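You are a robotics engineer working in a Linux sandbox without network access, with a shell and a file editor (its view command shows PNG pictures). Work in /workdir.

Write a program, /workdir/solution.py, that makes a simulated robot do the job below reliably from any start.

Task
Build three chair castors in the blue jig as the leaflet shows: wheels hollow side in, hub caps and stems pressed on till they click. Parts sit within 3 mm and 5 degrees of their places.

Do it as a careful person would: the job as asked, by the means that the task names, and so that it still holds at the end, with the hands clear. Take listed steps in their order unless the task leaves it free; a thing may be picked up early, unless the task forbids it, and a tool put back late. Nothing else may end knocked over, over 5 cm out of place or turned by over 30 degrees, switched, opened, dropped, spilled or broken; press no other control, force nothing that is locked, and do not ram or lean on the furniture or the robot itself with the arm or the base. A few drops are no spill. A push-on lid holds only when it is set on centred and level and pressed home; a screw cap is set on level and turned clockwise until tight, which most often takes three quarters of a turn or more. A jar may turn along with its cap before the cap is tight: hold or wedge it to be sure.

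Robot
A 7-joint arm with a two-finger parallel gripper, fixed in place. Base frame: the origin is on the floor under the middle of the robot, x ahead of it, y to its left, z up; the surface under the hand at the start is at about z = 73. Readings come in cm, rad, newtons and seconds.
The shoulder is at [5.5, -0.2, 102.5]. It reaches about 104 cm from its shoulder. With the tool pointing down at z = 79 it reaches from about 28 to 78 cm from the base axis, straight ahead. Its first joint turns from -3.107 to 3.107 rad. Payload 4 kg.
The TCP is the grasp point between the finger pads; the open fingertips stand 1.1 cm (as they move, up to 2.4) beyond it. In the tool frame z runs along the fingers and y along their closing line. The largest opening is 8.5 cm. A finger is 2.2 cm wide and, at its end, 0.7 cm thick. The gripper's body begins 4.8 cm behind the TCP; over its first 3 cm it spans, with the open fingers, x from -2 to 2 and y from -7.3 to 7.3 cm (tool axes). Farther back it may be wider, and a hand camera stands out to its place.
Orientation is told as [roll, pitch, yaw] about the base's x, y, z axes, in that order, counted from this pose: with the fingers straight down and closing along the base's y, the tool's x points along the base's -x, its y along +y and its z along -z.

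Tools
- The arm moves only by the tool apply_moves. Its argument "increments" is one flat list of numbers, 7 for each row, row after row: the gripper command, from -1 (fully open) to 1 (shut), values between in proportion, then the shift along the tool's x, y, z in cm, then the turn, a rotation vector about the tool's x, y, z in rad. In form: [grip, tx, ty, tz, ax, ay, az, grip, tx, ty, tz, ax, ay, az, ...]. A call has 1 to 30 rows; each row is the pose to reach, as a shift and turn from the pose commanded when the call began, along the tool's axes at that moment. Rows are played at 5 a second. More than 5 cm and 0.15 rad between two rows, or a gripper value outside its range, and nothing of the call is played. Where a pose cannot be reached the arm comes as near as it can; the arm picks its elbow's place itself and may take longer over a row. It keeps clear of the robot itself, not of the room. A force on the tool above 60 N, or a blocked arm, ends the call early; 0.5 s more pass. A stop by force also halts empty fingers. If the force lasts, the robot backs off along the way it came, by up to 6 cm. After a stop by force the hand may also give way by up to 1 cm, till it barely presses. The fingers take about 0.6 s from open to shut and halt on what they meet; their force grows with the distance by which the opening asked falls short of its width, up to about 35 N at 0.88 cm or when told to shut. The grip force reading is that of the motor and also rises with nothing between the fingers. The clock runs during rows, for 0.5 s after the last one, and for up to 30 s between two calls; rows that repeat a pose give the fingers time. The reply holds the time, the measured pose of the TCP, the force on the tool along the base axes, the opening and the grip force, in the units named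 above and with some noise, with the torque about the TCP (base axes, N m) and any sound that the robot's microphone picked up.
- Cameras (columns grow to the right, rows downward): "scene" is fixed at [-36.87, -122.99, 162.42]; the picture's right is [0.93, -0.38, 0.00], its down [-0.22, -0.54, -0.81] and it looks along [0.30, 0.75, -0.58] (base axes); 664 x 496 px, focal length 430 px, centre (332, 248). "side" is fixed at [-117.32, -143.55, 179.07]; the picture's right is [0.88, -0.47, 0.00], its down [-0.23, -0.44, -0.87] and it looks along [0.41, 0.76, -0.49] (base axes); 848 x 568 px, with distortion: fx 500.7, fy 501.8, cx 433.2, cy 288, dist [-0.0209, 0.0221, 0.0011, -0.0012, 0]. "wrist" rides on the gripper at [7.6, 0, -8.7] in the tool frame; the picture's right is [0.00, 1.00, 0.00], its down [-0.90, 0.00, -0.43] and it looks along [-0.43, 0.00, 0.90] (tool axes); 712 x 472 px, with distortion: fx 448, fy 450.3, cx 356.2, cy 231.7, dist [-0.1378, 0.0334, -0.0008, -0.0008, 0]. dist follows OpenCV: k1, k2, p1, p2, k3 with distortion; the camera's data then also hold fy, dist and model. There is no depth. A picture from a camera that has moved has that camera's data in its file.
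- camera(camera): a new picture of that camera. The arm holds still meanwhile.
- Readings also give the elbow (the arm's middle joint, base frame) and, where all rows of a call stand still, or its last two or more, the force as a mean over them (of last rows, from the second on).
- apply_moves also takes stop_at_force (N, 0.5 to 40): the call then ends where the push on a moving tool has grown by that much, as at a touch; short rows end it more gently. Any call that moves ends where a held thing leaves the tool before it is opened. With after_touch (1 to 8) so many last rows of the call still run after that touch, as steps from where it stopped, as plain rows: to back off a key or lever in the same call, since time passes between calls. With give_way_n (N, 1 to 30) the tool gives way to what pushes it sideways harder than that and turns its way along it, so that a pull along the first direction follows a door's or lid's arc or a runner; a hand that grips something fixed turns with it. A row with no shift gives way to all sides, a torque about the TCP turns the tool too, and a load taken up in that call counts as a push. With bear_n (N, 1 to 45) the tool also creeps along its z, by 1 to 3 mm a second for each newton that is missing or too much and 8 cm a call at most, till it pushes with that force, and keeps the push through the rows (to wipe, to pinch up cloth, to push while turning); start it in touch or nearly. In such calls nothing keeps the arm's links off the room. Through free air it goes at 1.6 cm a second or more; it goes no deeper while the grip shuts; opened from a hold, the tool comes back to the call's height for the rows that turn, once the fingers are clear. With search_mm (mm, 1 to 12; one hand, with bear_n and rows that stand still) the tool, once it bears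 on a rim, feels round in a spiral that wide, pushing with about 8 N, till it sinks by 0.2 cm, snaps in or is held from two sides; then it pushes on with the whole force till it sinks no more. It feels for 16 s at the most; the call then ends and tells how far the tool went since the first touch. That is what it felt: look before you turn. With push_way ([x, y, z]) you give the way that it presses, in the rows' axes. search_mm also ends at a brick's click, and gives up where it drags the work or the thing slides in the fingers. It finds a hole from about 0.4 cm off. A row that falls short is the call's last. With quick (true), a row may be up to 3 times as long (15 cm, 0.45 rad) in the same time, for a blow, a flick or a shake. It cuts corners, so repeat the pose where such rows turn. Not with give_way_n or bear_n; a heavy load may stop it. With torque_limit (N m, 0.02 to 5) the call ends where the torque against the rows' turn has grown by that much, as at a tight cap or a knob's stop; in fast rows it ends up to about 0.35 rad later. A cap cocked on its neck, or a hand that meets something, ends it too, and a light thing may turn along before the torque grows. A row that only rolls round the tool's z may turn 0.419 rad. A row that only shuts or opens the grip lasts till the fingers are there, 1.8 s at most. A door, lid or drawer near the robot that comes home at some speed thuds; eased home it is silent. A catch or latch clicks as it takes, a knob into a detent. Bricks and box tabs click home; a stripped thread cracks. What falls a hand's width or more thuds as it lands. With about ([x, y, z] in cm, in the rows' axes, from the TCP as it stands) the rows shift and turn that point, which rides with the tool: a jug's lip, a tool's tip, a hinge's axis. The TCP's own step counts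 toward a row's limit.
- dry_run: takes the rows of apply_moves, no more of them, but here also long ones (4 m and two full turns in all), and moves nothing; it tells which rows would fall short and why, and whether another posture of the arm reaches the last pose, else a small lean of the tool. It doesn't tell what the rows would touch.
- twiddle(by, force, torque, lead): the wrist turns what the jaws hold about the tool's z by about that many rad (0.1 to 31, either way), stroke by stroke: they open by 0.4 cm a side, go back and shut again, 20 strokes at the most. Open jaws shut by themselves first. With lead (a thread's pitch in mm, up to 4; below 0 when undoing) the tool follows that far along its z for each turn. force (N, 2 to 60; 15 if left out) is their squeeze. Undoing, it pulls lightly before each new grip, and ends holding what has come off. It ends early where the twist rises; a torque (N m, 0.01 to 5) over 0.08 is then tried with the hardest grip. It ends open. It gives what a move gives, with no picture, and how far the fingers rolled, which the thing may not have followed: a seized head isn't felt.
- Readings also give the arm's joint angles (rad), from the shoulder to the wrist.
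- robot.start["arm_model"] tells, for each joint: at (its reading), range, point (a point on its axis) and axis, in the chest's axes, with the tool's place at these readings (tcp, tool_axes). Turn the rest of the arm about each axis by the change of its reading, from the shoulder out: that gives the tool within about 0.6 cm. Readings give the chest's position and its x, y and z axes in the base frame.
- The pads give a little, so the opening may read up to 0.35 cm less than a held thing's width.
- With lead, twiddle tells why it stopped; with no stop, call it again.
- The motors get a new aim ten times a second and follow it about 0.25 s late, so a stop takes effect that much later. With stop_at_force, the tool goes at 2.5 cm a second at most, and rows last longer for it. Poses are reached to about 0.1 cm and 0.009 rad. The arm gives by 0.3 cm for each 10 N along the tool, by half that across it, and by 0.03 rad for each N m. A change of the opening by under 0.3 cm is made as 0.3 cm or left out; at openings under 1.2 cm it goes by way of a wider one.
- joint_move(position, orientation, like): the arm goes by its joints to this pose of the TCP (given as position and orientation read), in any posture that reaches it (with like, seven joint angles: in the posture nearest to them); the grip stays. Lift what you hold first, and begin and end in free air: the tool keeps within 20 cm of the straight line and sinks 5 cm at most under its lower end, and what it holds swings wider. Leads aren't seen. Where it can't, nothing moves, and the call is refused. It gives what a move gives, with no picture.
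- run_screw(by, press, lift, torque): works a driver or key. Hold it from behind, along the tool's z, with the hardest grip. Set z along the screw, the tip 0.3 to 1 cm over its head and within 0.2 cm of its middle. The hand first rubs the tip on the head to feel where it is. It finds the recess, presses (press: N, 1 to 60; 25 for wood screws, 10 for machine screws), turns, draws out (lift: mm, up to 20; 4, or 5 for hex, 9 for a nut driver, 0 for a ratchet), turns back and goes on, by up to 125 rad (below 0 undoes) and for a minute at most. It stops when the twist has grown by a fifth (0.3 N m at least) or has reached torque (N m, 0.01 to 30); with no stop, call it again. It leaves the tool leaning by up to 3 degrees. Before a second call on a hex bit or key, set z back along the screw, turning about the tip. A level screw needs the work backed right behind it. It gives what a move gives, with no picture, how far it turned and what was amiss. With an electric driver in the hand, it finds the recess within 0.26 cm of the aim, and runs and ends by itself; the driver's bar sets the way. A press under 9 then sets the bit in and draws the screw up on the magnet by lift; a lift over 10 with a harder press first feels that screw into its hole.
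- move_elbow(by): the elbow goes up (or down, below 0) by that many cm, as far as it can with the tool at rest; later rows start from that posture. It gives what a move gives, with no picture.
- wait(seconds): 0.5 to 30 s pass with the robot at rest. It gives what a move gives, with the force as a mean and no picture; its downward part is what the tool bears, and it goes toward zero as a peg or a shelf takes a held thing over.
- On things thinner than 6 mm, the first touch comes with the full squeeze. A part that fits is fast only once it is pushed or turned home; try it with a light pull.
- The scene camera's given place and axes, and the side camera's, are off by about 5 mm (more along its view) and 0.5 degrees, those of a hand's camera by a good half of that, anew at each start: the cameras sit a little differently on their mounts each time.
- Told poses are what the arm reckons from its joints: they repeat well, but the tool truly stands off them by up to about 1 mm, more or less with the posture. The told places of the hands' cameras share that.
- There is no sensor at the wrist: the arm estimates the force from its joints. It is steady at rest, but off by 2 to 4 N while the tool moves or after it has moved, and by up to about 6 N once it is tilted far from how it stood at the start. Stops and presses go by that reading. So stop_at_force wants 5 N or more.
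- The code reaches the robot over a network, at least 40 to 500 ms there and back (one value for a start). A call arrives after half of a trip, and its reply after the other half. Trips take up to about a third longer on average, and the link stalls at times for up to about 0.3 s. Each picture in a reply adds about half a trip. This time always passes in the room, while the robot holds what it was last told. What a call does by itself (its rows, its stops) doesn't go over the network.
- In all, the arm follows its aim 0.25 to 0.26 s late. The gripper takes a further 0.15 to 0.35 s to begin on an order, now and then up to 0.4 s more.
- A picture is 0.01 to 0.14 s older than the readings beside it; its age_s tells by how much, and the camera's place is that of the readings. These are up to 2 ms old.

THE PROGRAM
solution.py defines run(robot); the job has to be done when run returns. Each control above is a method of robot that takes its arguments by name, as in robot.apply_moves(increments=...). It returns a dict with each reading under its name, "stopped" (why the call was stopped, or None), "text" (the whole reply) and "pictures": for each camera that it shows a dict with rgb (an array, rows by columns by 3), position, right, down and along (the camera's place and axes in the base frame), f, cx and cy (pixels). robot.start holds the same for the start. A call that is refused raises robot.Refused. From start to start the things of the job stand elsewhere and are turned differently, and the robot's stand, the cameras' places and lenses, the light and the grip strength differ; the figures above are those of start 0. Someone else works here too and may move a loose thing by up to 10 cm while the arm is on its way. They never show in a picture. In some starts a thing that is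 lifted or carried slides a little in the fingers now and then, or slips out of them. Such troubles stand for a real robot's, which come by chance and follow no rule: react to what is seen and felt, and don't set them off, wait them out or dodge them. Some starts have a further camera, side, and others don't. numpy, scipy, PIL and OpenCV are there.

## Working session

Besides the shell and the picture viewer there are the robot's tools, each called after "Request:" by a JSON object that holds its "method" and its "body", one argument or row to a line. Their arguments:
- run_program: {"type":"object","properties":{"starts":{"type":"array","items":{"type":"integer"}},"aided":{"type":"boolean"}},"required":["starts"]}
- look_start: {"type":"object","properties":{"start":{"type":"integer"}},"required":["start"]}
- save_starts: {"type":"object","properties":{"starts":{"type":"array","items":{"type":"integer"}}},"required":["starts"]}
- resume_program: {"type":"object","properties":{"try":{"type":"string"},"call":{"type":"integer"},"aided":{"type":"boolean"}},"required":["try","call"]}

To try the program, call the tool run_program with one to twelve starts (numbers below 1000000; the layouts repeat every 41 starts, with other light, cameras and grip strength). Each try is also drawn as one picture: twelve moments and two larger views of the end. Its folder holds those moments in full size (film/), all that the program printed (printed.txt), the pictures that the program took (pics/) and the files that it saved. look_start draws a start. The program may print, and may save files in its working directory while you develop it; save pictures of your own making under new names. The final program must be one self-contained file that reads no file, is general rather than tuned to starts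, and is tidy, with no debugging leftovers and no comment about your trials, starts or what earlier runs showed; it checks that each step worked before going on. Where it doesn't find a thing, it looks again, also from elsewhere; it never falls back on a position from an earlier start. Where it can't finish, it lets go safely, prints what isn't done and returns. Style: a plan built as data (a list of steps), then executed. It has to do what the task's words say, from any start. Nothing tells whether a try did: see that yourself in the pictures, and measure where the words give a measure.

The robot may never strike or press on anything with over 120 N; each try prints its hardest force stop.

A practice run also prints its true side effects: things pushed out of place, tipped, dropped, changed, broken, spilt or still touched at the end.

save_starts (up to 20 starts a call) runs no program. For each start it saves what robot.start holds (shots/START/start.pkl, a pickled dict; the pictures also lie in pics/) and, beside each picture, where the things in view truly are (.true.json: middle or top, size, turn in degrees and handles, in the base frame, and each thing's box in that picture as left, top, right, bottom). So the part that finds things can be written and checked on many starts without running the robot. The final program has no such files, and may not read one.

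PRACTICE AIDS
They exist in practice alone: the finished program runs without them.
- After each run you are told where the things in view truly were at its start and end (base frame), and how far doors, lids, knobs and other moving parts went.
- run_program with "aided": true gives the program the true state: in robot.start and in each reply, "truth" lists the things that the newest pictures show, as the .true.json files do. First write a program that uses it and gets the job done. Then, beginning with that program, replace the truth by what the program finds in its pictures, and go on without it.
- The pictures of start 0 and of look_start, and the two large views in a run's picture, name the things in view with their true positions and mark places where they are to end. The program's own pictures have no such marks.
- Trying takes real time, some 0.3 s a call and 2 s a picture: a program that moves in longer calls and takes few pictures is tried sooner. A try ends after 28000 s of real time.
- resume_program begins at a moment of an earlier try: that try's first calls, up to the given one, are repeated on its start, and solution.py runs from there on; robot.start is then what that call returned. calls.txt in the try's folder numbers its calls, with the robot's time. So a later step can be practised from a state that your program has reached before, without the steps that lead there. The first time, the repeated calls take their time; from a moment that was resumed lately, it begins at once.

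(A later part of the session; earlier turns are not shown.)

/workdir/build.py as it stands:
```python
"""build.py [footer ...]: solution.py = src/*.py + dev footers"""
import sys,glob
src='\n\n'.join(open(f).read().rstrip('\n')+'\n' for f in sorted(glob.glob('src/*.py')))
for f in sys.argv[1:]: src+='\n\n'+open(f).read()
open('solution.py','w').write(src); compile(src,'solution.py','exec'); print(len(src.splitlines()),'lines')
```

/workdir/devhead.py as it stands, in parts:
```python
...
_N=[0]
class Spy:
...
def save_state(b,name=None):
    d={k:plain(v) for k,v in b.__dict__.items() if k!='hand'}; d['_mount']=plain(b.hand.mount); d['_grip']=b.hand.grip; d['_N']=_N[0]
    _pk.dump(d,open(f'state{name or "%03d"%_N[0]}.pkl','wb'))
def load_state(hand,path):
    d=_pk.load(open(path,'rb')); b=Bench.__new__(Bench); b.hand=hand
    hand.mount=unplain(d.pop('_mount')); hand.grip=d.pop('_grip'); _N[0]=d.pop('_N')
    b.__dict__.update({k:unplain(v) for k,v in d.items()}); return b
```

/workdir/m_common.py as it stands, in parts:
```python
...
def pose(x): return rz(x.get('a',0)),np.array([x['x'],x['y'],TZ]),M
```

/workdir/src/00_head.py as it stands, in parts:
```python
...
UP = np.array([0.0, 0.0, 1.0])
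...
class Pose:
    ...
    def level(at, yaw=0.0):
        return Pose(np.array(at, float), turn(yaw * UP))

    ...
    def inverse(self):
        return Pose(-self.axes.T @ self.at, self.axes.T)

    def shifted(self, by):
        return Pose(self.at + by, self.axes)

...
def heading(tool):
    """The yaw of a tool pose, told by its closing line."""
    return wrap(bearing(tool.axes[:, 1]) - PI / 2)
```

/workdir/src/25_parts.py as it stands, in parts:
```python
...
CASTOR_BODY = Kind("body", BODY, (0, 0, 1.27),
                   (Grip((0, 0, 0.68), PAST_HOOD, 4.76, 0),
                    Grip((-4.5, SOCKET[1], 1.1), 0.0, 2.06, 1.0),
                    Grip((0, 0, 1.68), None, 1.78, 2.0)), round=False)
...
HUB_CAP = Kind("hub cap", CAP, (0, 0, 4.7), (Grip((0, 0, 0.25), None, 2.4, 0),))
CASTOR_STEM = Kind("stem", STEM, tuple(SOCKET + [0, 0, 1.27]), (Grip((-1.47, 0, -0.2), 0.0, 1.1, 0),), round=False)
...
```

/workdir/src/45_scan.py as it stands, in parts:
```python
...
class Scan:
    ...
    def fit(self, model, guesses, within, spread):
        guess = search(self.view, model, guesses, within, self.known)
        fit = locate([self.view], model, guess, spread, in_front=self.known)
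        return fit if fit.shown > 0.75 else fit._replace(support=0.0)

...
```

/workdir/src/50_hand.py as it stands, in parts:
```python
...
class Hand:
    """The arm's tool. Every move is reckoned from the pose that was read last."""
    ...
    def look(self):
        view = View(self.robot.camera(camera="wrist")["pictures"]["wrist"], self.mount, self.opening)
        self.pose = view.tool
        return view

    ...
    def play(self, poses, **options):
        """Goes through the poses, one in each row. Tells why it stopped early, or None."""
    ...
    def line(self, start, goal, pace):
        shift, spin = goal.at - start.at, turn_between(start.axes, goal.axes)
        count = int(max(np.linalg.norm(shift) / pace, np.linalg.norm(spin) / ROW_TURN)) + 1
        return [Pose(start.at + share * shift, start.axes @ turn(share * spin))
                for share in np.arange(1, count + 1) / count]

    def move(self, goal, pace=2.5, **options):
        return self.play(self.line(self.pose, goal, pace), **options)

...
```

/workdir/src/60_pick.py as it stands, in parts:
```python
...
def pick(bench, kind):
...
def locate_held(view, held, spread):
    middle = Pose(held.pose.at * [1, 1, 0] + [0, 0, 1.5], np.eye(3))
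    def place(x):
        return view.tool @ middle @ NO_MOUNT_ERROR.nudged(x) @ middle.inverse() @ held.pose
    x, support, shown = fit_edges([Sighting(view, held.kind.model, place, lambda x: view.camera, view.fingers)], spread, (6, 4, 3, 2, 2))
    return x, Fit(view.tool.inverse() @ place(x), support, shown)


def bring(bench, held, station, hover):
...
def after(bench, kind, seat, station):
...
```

View /workdir/v/c.png

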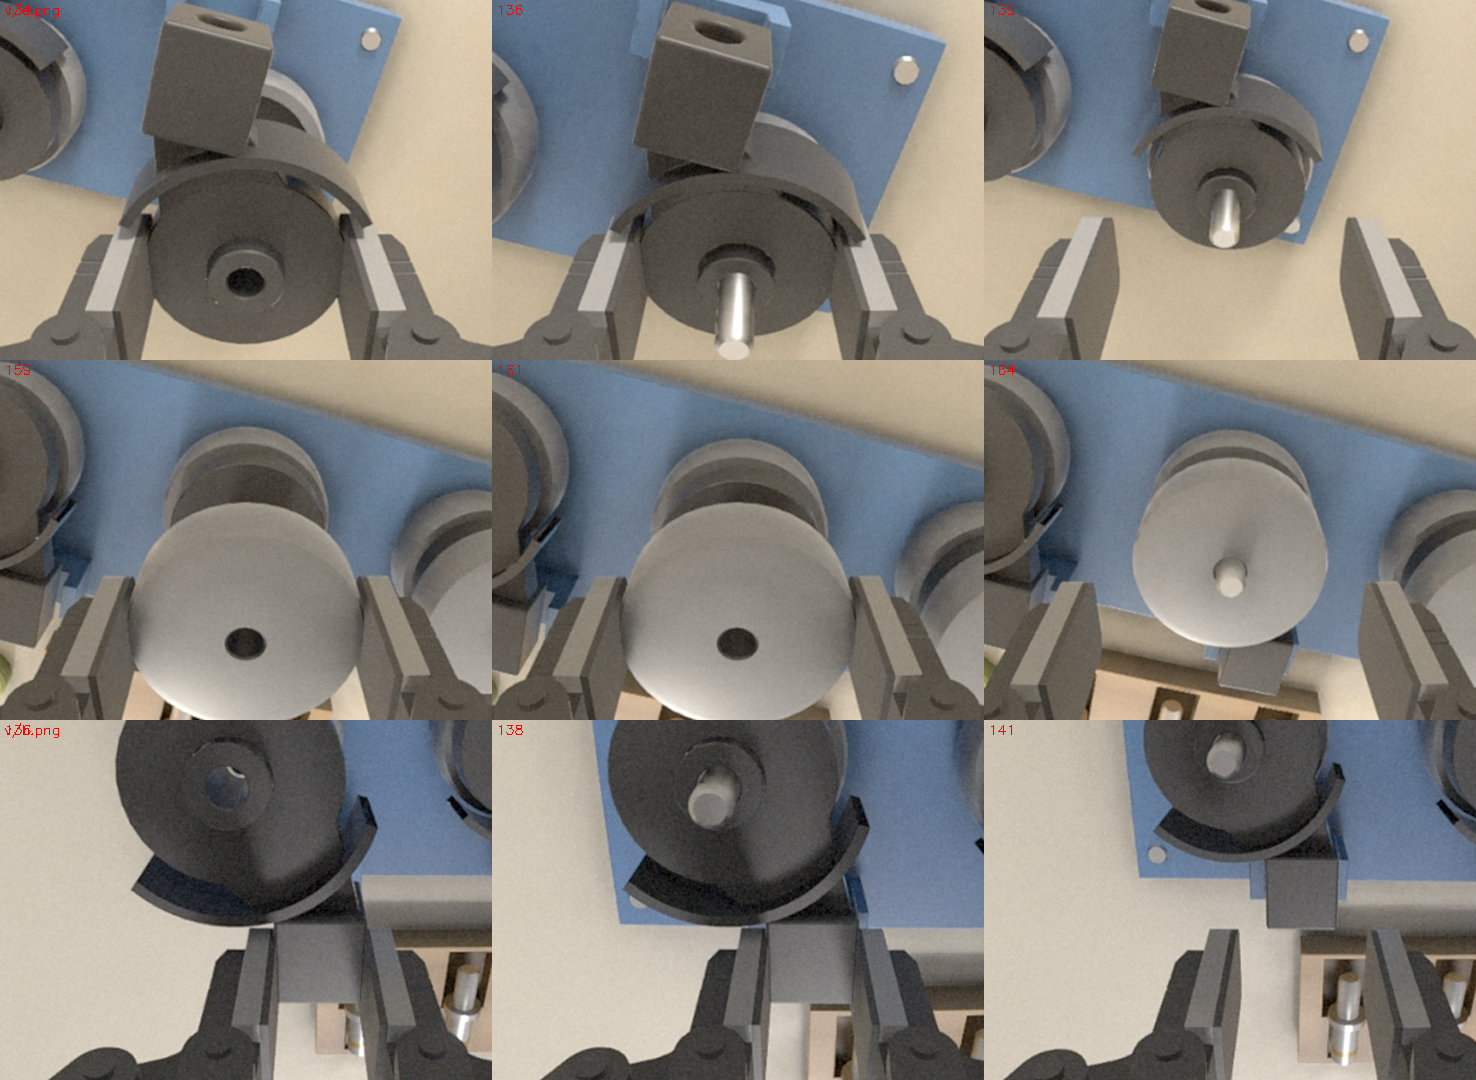

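Request:
{"method": "run_program", "body": {
  "starts": [0,7]
}}

```text
start 0: the program ran to its end; ended at 230 s after 195 calls; force stops 0; side effects: none; picture: runs/010_start0/film.png
truly, at the start (base frame, cm): 
truly, at the end (base frame, cm): 
plain [-0.004 -0.051 -0.019 -0.012] [0.045 0.061 0.039 0.037]
diag [-0.011 -0.005  0.003  0.03 ] [0.028 0.028 0.036 0.046]
diagbig [ 0.02  -0.003  0.001 -0.003] [0.035 0.056 0.041 0.054]
plain [ 0.011  0.015  0.028 -0.013] [0.029 0.028 0.036 0.021]
diag [ 0.022 -0.032  0.005  0.046] [0.032 0.039 0.028 0.052]
diagbig [ 0.014 -0.01   0.01   0.017] [0.025 0.018 0.03  0.032]

start 7: the program ran to its end; ended at 177 s after 195 calls; force stops 0; side effects: none; picture: runs/010_start7/film.png
truly, at the start (base frame, cm): 
truly, at the end (base frame, cm): 
plain [ 0.003  0.013  0.016 -0.003] [0.025 0.038 0.034 0.026]
diag [ 0.003  0.011  0.007 -0.015] [0.027 0.03  0.051 0.026]
diagbig [-0.008  0.005 -0.003  0.01 ] [0.034 0.021 0.022 0.02 ]
plain [ 0.    -0.007  0.032 -0.008] [0.028 0.024 0.041 0.052]
diag [ 0.003 -0.009  0.041  0.001] [0.009 0.029 0.041 0.013]
diagbig [ 0.044 -0.015 -0.038  0.009] [0.049 0.038 0.05  0.015]
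```

```bash
cd /workdir; ls runs/009_start7/state* runs/009_start0/state*| tr '\n' ' '; sed -n '100,112p' runs/009_start7/calls.txt; sed -n '24,27p' runs/009_start7/calls.txt; grep -n '^#10[0-9] ' runs/009_start7/log.txt | grep apply | cut -c1-60
cat > e4.py <<'E'
def run(robot):
    h=Hand(Spy(robot)); b=load_state(h,'/workdir/runs/009_start7/state102.pkl'); h.look()
    held=pick(b,CASTOR_BODY); seat,tool=bring(b,held,-8.5,4.9*UP)
    def off(yaw,z): return (seat@Pose.level((0,0,z),yaw)@seat.inverse())@tool
    h.play([off(0,4.5)]+h.line(off(0,4.5),off(0,3.7),.15)+h.line(off(0,3.7),off(0,1.3),.5),stop_at_force=7)
    h.move(off(0.035,1.2)); 
    def rep(t):
        f=robot.wait(seconds=0.5)['wrist_force']; _N[0]+=1; v=h.look(); x,fit=locate_held(v,held,(.15,.1,.15,.01,.1,.05)); p=seat.inverse()@v.tool@fit.pose
        print(t,'z',round(v.tool.at[2]-tool.at[2],2),f,'tilt',round(x[4],3),'block',p((-4.5,-1.9,0))-[-4.5,-1.9,0],round(fit.support,2))
    rep('start')
    for z in (1.0,.9,.8,.7,.6):
        h.move(off(.035,z),.1); rep(z)
    for yaw in (.025,.015,.005,-.005,-.015,-.025):
        h.play([Pose(h.pose.at,off(yaw,0).axes)]); rep(('yaw',yaw))
    h.move(off(0,-.3),.1,stop_at_force=5); rep('end')
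E
python build.py devhead.py e4.py
```

```text
runs/009_start0/state024.pkl runs/009_start0/state036.pkl runs/009_start0/state048.pkl runs/009_start0/state062.pkl runs/009_start0/state075.pkl runs/009_start0/state090.pkl runs/009_start0/state103.pkl runs/009_start0/state116.pkl runs/009_start0/state129.pkl runs/009_start0/state141.pkl runs/009_start0/state153.pkl runs/009_start0/state165.pkl runs/009_start0/state177.pkl runs/009_start7/state024.pkl runs/009_start7/state036.pkl runs/009_start7/state048.pkl runs/009_start7/state061.pkl runs/009_start7/state074.pkl runs/009_start7/state089.pkl runs/009_start7/state102.pkl runs/009_start7/state115.pkl runs/009_start7/state127.pkl runs/009_start7/state139.pkl runs/009_start7/state152.pkl runs/009_start7/state164.pkl runs/009_start7/state176.pkl 100 182.5 s camera
101 183.9 s apply_moves
102 185.1 s apply_moves
103 185.2 s camera
104 190.3 s apply_moves
105 192.7 s apply_moves
106 192.8 s camera
107 196.5 s apply_moves
108 196.5 s camera
109 198.5 s apply_moves
110 201.1 s apply_moves
111 201.2 s camera
112 206.5 s apply_moves
24 46.7 s camera
25 52.1 s dry_run
26 54.9 s apply_moves
27 55.0 s camera
102:#100 apply_moves t=183.9 {} p=[58.38, -12.03, 76.51] o=[
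103:#101 apply_moves t=185.1 {} p=[58.4, -12.02, 82.83] o=[0
105:#103 apply_moves t=190.3 {} p=[62.54, -32.44, 83.18] o=[
106:#104 apply_moves t=192.7 {} p=[63.98, -40.22, 83.12] o=[
108:#106 apply_moves t=196.5 {'stop_at_force': 8} p=[64.04, 
110:#108 apply_moves t=198.5 {} p=[64.04, -40.26, 75.89] o=[
112:#109 apply_moves t=201.1 {} p=[58.56, -29.04, 83.13] o=[
1105 lines
```

Request:
{"method": "resume_program", "body": {
  "try": "009_start7",
  "call": 103
}}

```text
start 7: the program ran to its end; ended at 233 s after 49 calls; force stops 0; side effects: castor body2 is still touched; picture: runs/011_start7/film.png
truly, at the start (base frame, cm): 
truly, at the end (base frame, cm): 
start z 1.16 [0.4, 0.1, 0.0] tilt -0.003 block [ 0.068 -0.098  1.113] 0.72
1.0 z 1.04 [0.9, -0.3, 0.0] tilt -0.003 block [ 0.082 -0.253  1.019] 0.72
0.9 z 0.95 [0.4, -1.1, -0.3] tilt -0.003 block [ 0.089 -0.139  0.929] 0.74
0.8 z 0.79 [1.3, -1.1, 1.6] tilt 0.026 block [ 0.012 -0.095  0.93 ] 0.73
0.7 z 0.76 [0.4, -0.9, 2.0] tilt 0.036 block [-0.012 -0.104  0.925] 0.73
0.6 z 0.67 [0.4, -0.7, 2.7] tilt 0.056 block [ 0.06  -0.134  0.947] 0.72
('yaw', 0.025) z 0.5 [1.9, -0.7, 0.5] tilt 0.022 block [ 0.058 -0.026  0.46 ] 0.4
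('yaw', 0.015) z 0.51 [0.9, -0.5, -0.2] tilt 0.008 block [ 0.062 -0.015  0.436] 0.37
('yaw', 0.005) z 0.52 [1.5, -1.0, -1.0] tilt 0.066 block [-0.041  0.006  0.869] 0.72
('yaw', -0.005) z 0.52 [2.3, -1.8, -1.6] tilt 0.066 block [-0.064  0.022  0.857] 0.72
('yaw', -0.015) z 0.52 [0.8, -3.2, -1.5] tilt 0.065 block [-0.097 -0.006  0.828] 0.72
('yaw', -0.025) z 0.53 [0.2, -3.7, -1.3] tilt 0.066 block [-0.088 -0.004  0.839] 0.74
end z 0.52 [-0.1, -3.7, -0.7] tilt 0.058 block [-0.076  0.002  0.828] 0.75
```

```bash
cd /workdir; cat > e4.py <<'E'
def run(robot):
    h=Hand(Spy(robot)); b=load_state(h,'/workdir/runs/009_start0/state177.pkl'); h.look()
    for st in (-8.5,0):
        held=pick(b,HUB_CAP); seat,tool=bring(b,held,st,1.5*UP)
        h.play([tool.shifted(1.1*UP)]); 
        if st:
            cmd=1.1
            for k in range(12):
                h.move(h.pose.shifted(-.2*UP),.1); r=h.reply; h.look()
                print(round(h.pose.at[2]-tool.at[2],2),r['wrist_force'],r['gripper_width'],[l for l in r['text'].splitlines() if 'ound' in l or 'click' in l])
                if r['wrist_force'][2]>36: break
        else:
            h.move(tool.shifted(-1.3*UP),.15,stop_at_force=35); r=h.reply; h.look(); print(r['text'],h.pose.at-tool.at)
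        h.move(h.pose.shifted(max(0,h.reply['wrist_force'][2])*.03*UP)); print(h.reply['wrist_force'])
        after(b,HUB_CAP,seat,st); save_state(b)
E
python build.py devhead.py e4.py
```

```text
1105 lines
```

Request:
{"method": "resume_program", "body": {
  "try": "009_start0",
  "call": 178
}}

```text
start 0: the program ran to its end; ended at 430 s after 51 calls; force stops 0; side effects: none; picture: runs/012_start0/film.png
truly, at the start (base frame, cm): 
truly, at the end (base frame, cm): axle pin middle [43.5, -22.0, 76.7], turned -161.0 degrees; castor wheel middle [43.5, -22.0, 75.1], turned -48.0 degrees; castor wheel middle [43.6, -21.9, 78.6], turned -51.0 degrees; castor body middle [42.1, -30.9, 76.6], turned -90.0 degrees; axle pin middle [43.5, -39.0, 76.7], turned 20.0 degrees; castor wheel middle [43.6, -30.6, 75.1], turned 115.0 degrees; castor wheel middle [43.6, -30.5, 78.0], turned -33.0 degrees; castor body middle [42.1, -39.3, 76.6], turned -90.0 degrees; axle pin middle [43.5, -30.5, 76.7], turned -57.0 degrees; castor wheel middle [43.5, -39.0, 75.1], turned -53.0 degrees; castor wheel middle [43.5, -39.0, 78.0], turned -105.0 degrees; castor body middle [42.1, -22.3, 77.2], turned -89.0 degrees; hub cap middle [43.5, -30.5, 79.5], turned -116.0 degrees; castor stem middle [31.7, -26.1, 74.6], turned -90.0 degrees; hub cap middle [43.5, -39.0, 79.5], turned -146.0 degrees; castor stem middle [31.7, -30.4, 74.6], turned -90.0 degrees
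0.91 [-0.3, -0.5, 1.1] 2.4 []
0.72 [-0.3, -1.1, 1.4] 2.4 []
0.5 [-0.5, -1.0, 1.5] 2.4 []
0.33 [-0.7, -1.0, 1.2] 2.4 []
0.23 [-1.0, -0.7, 3.3] 2.4 []
0.22 [-1.5, -0.2, 7.2] 2.4 []
0.21 [-1.9, 0.0, 10.3] 2.4 []
0.2 [-1.7, 0.2, 13.2] 2.4 []
0.09 [-2.5, 1.1, 15.4] 2.4 []
0.1 [-3.0, 0.8, 18.5] 2.4 []
0.07 [-3.7, 1.4, 22.0] 2.4 []
0.05 [-4.2, 1.8, 23.5] 2.4 []
[-1.5, -0.5, 13.5]
time: 425.1
position: [43.71, -30.62, 81.61]
orientation: [0.002, 0.003, -2.874]
wrist_force: [-5.6, 2.5, 26.7]
wrist_torque: [0.13, -0.15, 0.17]
gripper_width: 2.4
grasp_force: 34.6
joint angles: [-0.997, 0.752, -0.499, 1.672, 0.456, 0.833, 0.567]
elbow: [21.0, -24.28, 133.41]
joints allow a turn about the tool's z of: [4.887, -2.967]
chest position: [-0.04, 0.02, 102.48]
chest axes: [[1.0, 0.0, 0.0004], [0.0, 1.0, -0.0003], [-0.0004, 0.0003, 1.0]]
heard: snap [ 0.182 -0.137  0.052]
[-1.8, -0.1, 11.9]
```

```bash
cd /workdir; d=$(ls -d runs/*_start0 | tail -1); echo $d; grep -v apply_moves $d/log.txt | cut -c1-250
```

```text
runs/012_start0
#180 pick hub cap 0.05 2.4 0 above [-0.009  0.003  0.   ] 0.88
#182 down [-0.027  0.009  0.   ] 0.8 [-0.009 -0.01   0.078]
#183 shut 2.4 [-0.025 -0.023  2.714]
#185 held [-0.008 -0.009  0.    -0.    -0.008  0.   ] 0.85 jig [-0.064 -0.001 -0.022] 0.88 0.42
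   TEXT heard: snap
#214 after [ 0.053 -0.051  0.134] [-0.012  0.016 -0.   ] 0.95
#216 pick hub cap 0.09 2.4 0 above [0.026 0.062 0.   ] 0.82
#218 down [-0.059 -0.012  0.   ] 0.84 [-0.031 -0.023  0.006]
#219 shut 2.4 [-0.032 -0.007  2.642]
#221 held [-0.001 -0.007 -0.018 -0.001 -0.011  0.   ] 0.91 jig [-0.029 -0.011 -0.022] 0.92 0.41
   TEXT heard: snap
#228 after [ 0.077 -0.034  0.147] [-0.007  0.012  0.   ] 0.91
```

```bash
cd /workdir; grep heard runs/012_start0/log.txt | cut -c1-220; tail -2 runs/012_start0/calls.txt; ls runs/012_start0/state*
cat > e4.py <<'E'
def run(robot):
    h=Hand(Spy(robot)); b=load_state(h,'/workdir/runs/012_start0/state228.pkl'); h.look()
    for st in (-8.5,0):
        held=pick(b,CASTOR_STEM); X=b.jig.axes[:,0]; seat,tool=bring(b,held,st,-2.4*X)
        print(heading(tool),held.pose.at)
        h.play([tool.shifted(-2.1*X)]); 
        for k in range(18):
            h.move(h.pose.shifted(.25*X),.1); r=h.reply; v=h.look()
            print(h.pose.at-tool.at,r['wrist_force'],r['gripper_width'],r.get('heard',''))
            if r['wrist_force'][0]<-30 or r.get('heard'): break
        h.move(h.pose.shifted(min(0,h.reply['wrist_force'][0])*.02*X)); print(h.reply['wrist_force'])
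        after(b,CASTOR_STEM,seat,st); save_state(b)
E
python build.py devhead.py e4.py
```

```text
#203 apply_moves t=395.9 {} p=[43.6, -39.03, 81.74] o=[0.008, 0.002, -2.877] f=[-2.5, 1.1, 15.4] w=2.4 g=34.9  {'heard': 'snap'}
   TEXT heard: snap
#223 apply_moves t=425.1 {'stop_at_force': 35} p=[43.71, -30.62, 81.61] o=[0.002, 0.003, -2.874] f=[-5.6, 2.5, 26.7] w=2.4 g=34.6  {'heard': 'snap'}
   TEXT heard: snap
228 429.6 s apply_moves
229 429.9 s camera
runs/012_start0/state214.pkl
runs/012_start0/state228.pkl
1102 lines
```

Request:
{"method": "resume_program", "body": {
  "try": "012_start0",
  "call": 229
}}

```text
start 0: the program ran to its end; ended at 503 s after 65 calls; force stops 0; side effects: none; picture: runs/013_start0/film.png
truly, at the start (base frame, cm): 
truly, at the end (base frame, cm): axle pin middle [43.5, -22.0, 76.7], turned -161.0 degrees; castor wheel middle [43.5, -22.0, 75.1], turned -48.0 degrees; castor wheel middle [43.6, -21.9, 78.6], turned -51.0 degrees; castor body middle [42.1, -30.8, 76.6], turned -90.0 degrees; castor wheel middle [43.6, -30.5, 75.1], turned 115.0 degrees; castor wheel middle [43.5, -30.5, 78.0], turned -32.0 degrees; castor body middle [42.1, -39.3, 76.6], turned -89.0 degrees; castor wheel middle [43.5, -39.0, 75.1], turned -54.0 degrees; castor wheel middle [43.5, -38.9, 78.0], turned -104.0 degrees; castor body middle [42.1, -22.3, 77.2], turned -89.0 degrees; hub cap middle [43.6, -30.5, 79.5], turned -116.0 degrees; castor stem middle [31.7, -26.1, 74.6], turned -90.0 degrees; hub cap middle [43.5, -39.0, 79.5], turned -147.0 degrees; castor stem middle [37.9, -32.4, 76.6], turned -90.0 degrees; hub cap middle [55.1, -34.1, 73.5], turned -180.0 degrees; castor stem middle [37.9, -40.9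, 76.6], turned -89.0 degrees
3.140205504876934 [ 1.413 -0.     2.221]
[-1.874 -0.028  0.099] [-0.8, -2.5, 1.3] 1.08 
[-1.604 -0.031  0.059] [-0.9, -2.5, 1.3] 1.08 
[-1.402 -0.019  0.067] [-0.8, -2.5, 0.8] 1.08 
[-1.123 -0.042  0.038] [-0.3, -2.5, 0.0] 1.08 
[-0.874 -0.021  0.029] [-0.3, -2.4, 0.4] 1.08 
[-0.611 -0.016  0.036] [-0.7, -2.1, 0.4] 1.08 
[-0.354  0.017  0.059] [-0.9, -1.5, 0.4] 1.08 
[-0.154 -0.01   0.049] [-1.4, -1.7, 0.0] 1.08 
[ 0.005 -0.045  0.067] [-4.4, -1.6, 1.3] 1.08 
[ 0.158 -0.087  0.174] [-5.5, -0.7, 2.9] 1.08 snap
[-4.6, -1.2, 2.6]
-3.13867360014427 [ 1.459 -0.     2.215]
[-1.834  0.009  0.01 ] [-1.7, 0.1, 0.5] 1.08 
[-1.623 -0.013  0.04 ] [-1.4, 0.4, 0.7] 1.08 
[-1.414  0.01   0.01 ] [-1.0, 0.6, 0.8] 1.08 
[-1.075  0.006  0.021] [-1.3, 0.7, 0.7] 1.08 
[-0.852 -0.013 -0.002] [-1.4, 0.2, 1.2] 1.08 
[-0.633 -0.021 -0.011] [-0.8, -0.1, 1.4] 1.08 
[-0.352 -0.021 -0.022] [-0.5, 0.1, 1.1] 1.08 
[-0.113 -0.013 -0.051] [-1.4, -0.2, 1.3] 1.08 
[-0.018  0.     0.012] [-4.0, -0.5, 2.4] 1.08 
[ 0.105 -0.036  0.05 ] [-5.4, -0.1, 3.7] 1.08 snap
[-5.3, -0.1, 3.6]
```

```bash
cd /workdir; d=$(ls -d runs/*_start0 | tail -1); echo $d; grep -v apply_moves $d/log.txt | cut -c1-250
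```

```text
runs/013_start0
#231 pick stem 7.01 1.1 0 above [-0.005  0.007  0.   ] 0.7
#233 down [-0.029 -0.024  0.   ] 0.7 [0.024 0.059 0.   ]
#234 shut 1.08 [1.413 0.088 2.221]
#236 held [ 0.02  -0.002  0.106  0.     0.006  0.027] 0.73 jig [-0.036  0.035 -0.032] 0.89 0.22
   TEXT heard: snap
#261 after [-0.002 -0.043 -0.057] [ 0.    -0.027  0.016] 0.33
#263 pick stem 7.16 1.1 0 above [-0.012  0.078  0.   ] 0.75
#265 down [-0.04   0.036  0.   ] 0.73 [-0.016  0.032  0.006]
#266 shut 1.08 [1.459 0.    2.215]
#268 held [-0.033 -0.004  0.108 -0.     0.008 -0.027] 0.78 jig [-0.018  0.006 -0.   ] 0.84 0.31
   TEXT heard: snap
#293 after [ 0.022 -0.007 -0.012] [ 0.    -0.021  0.007] 0.33
```

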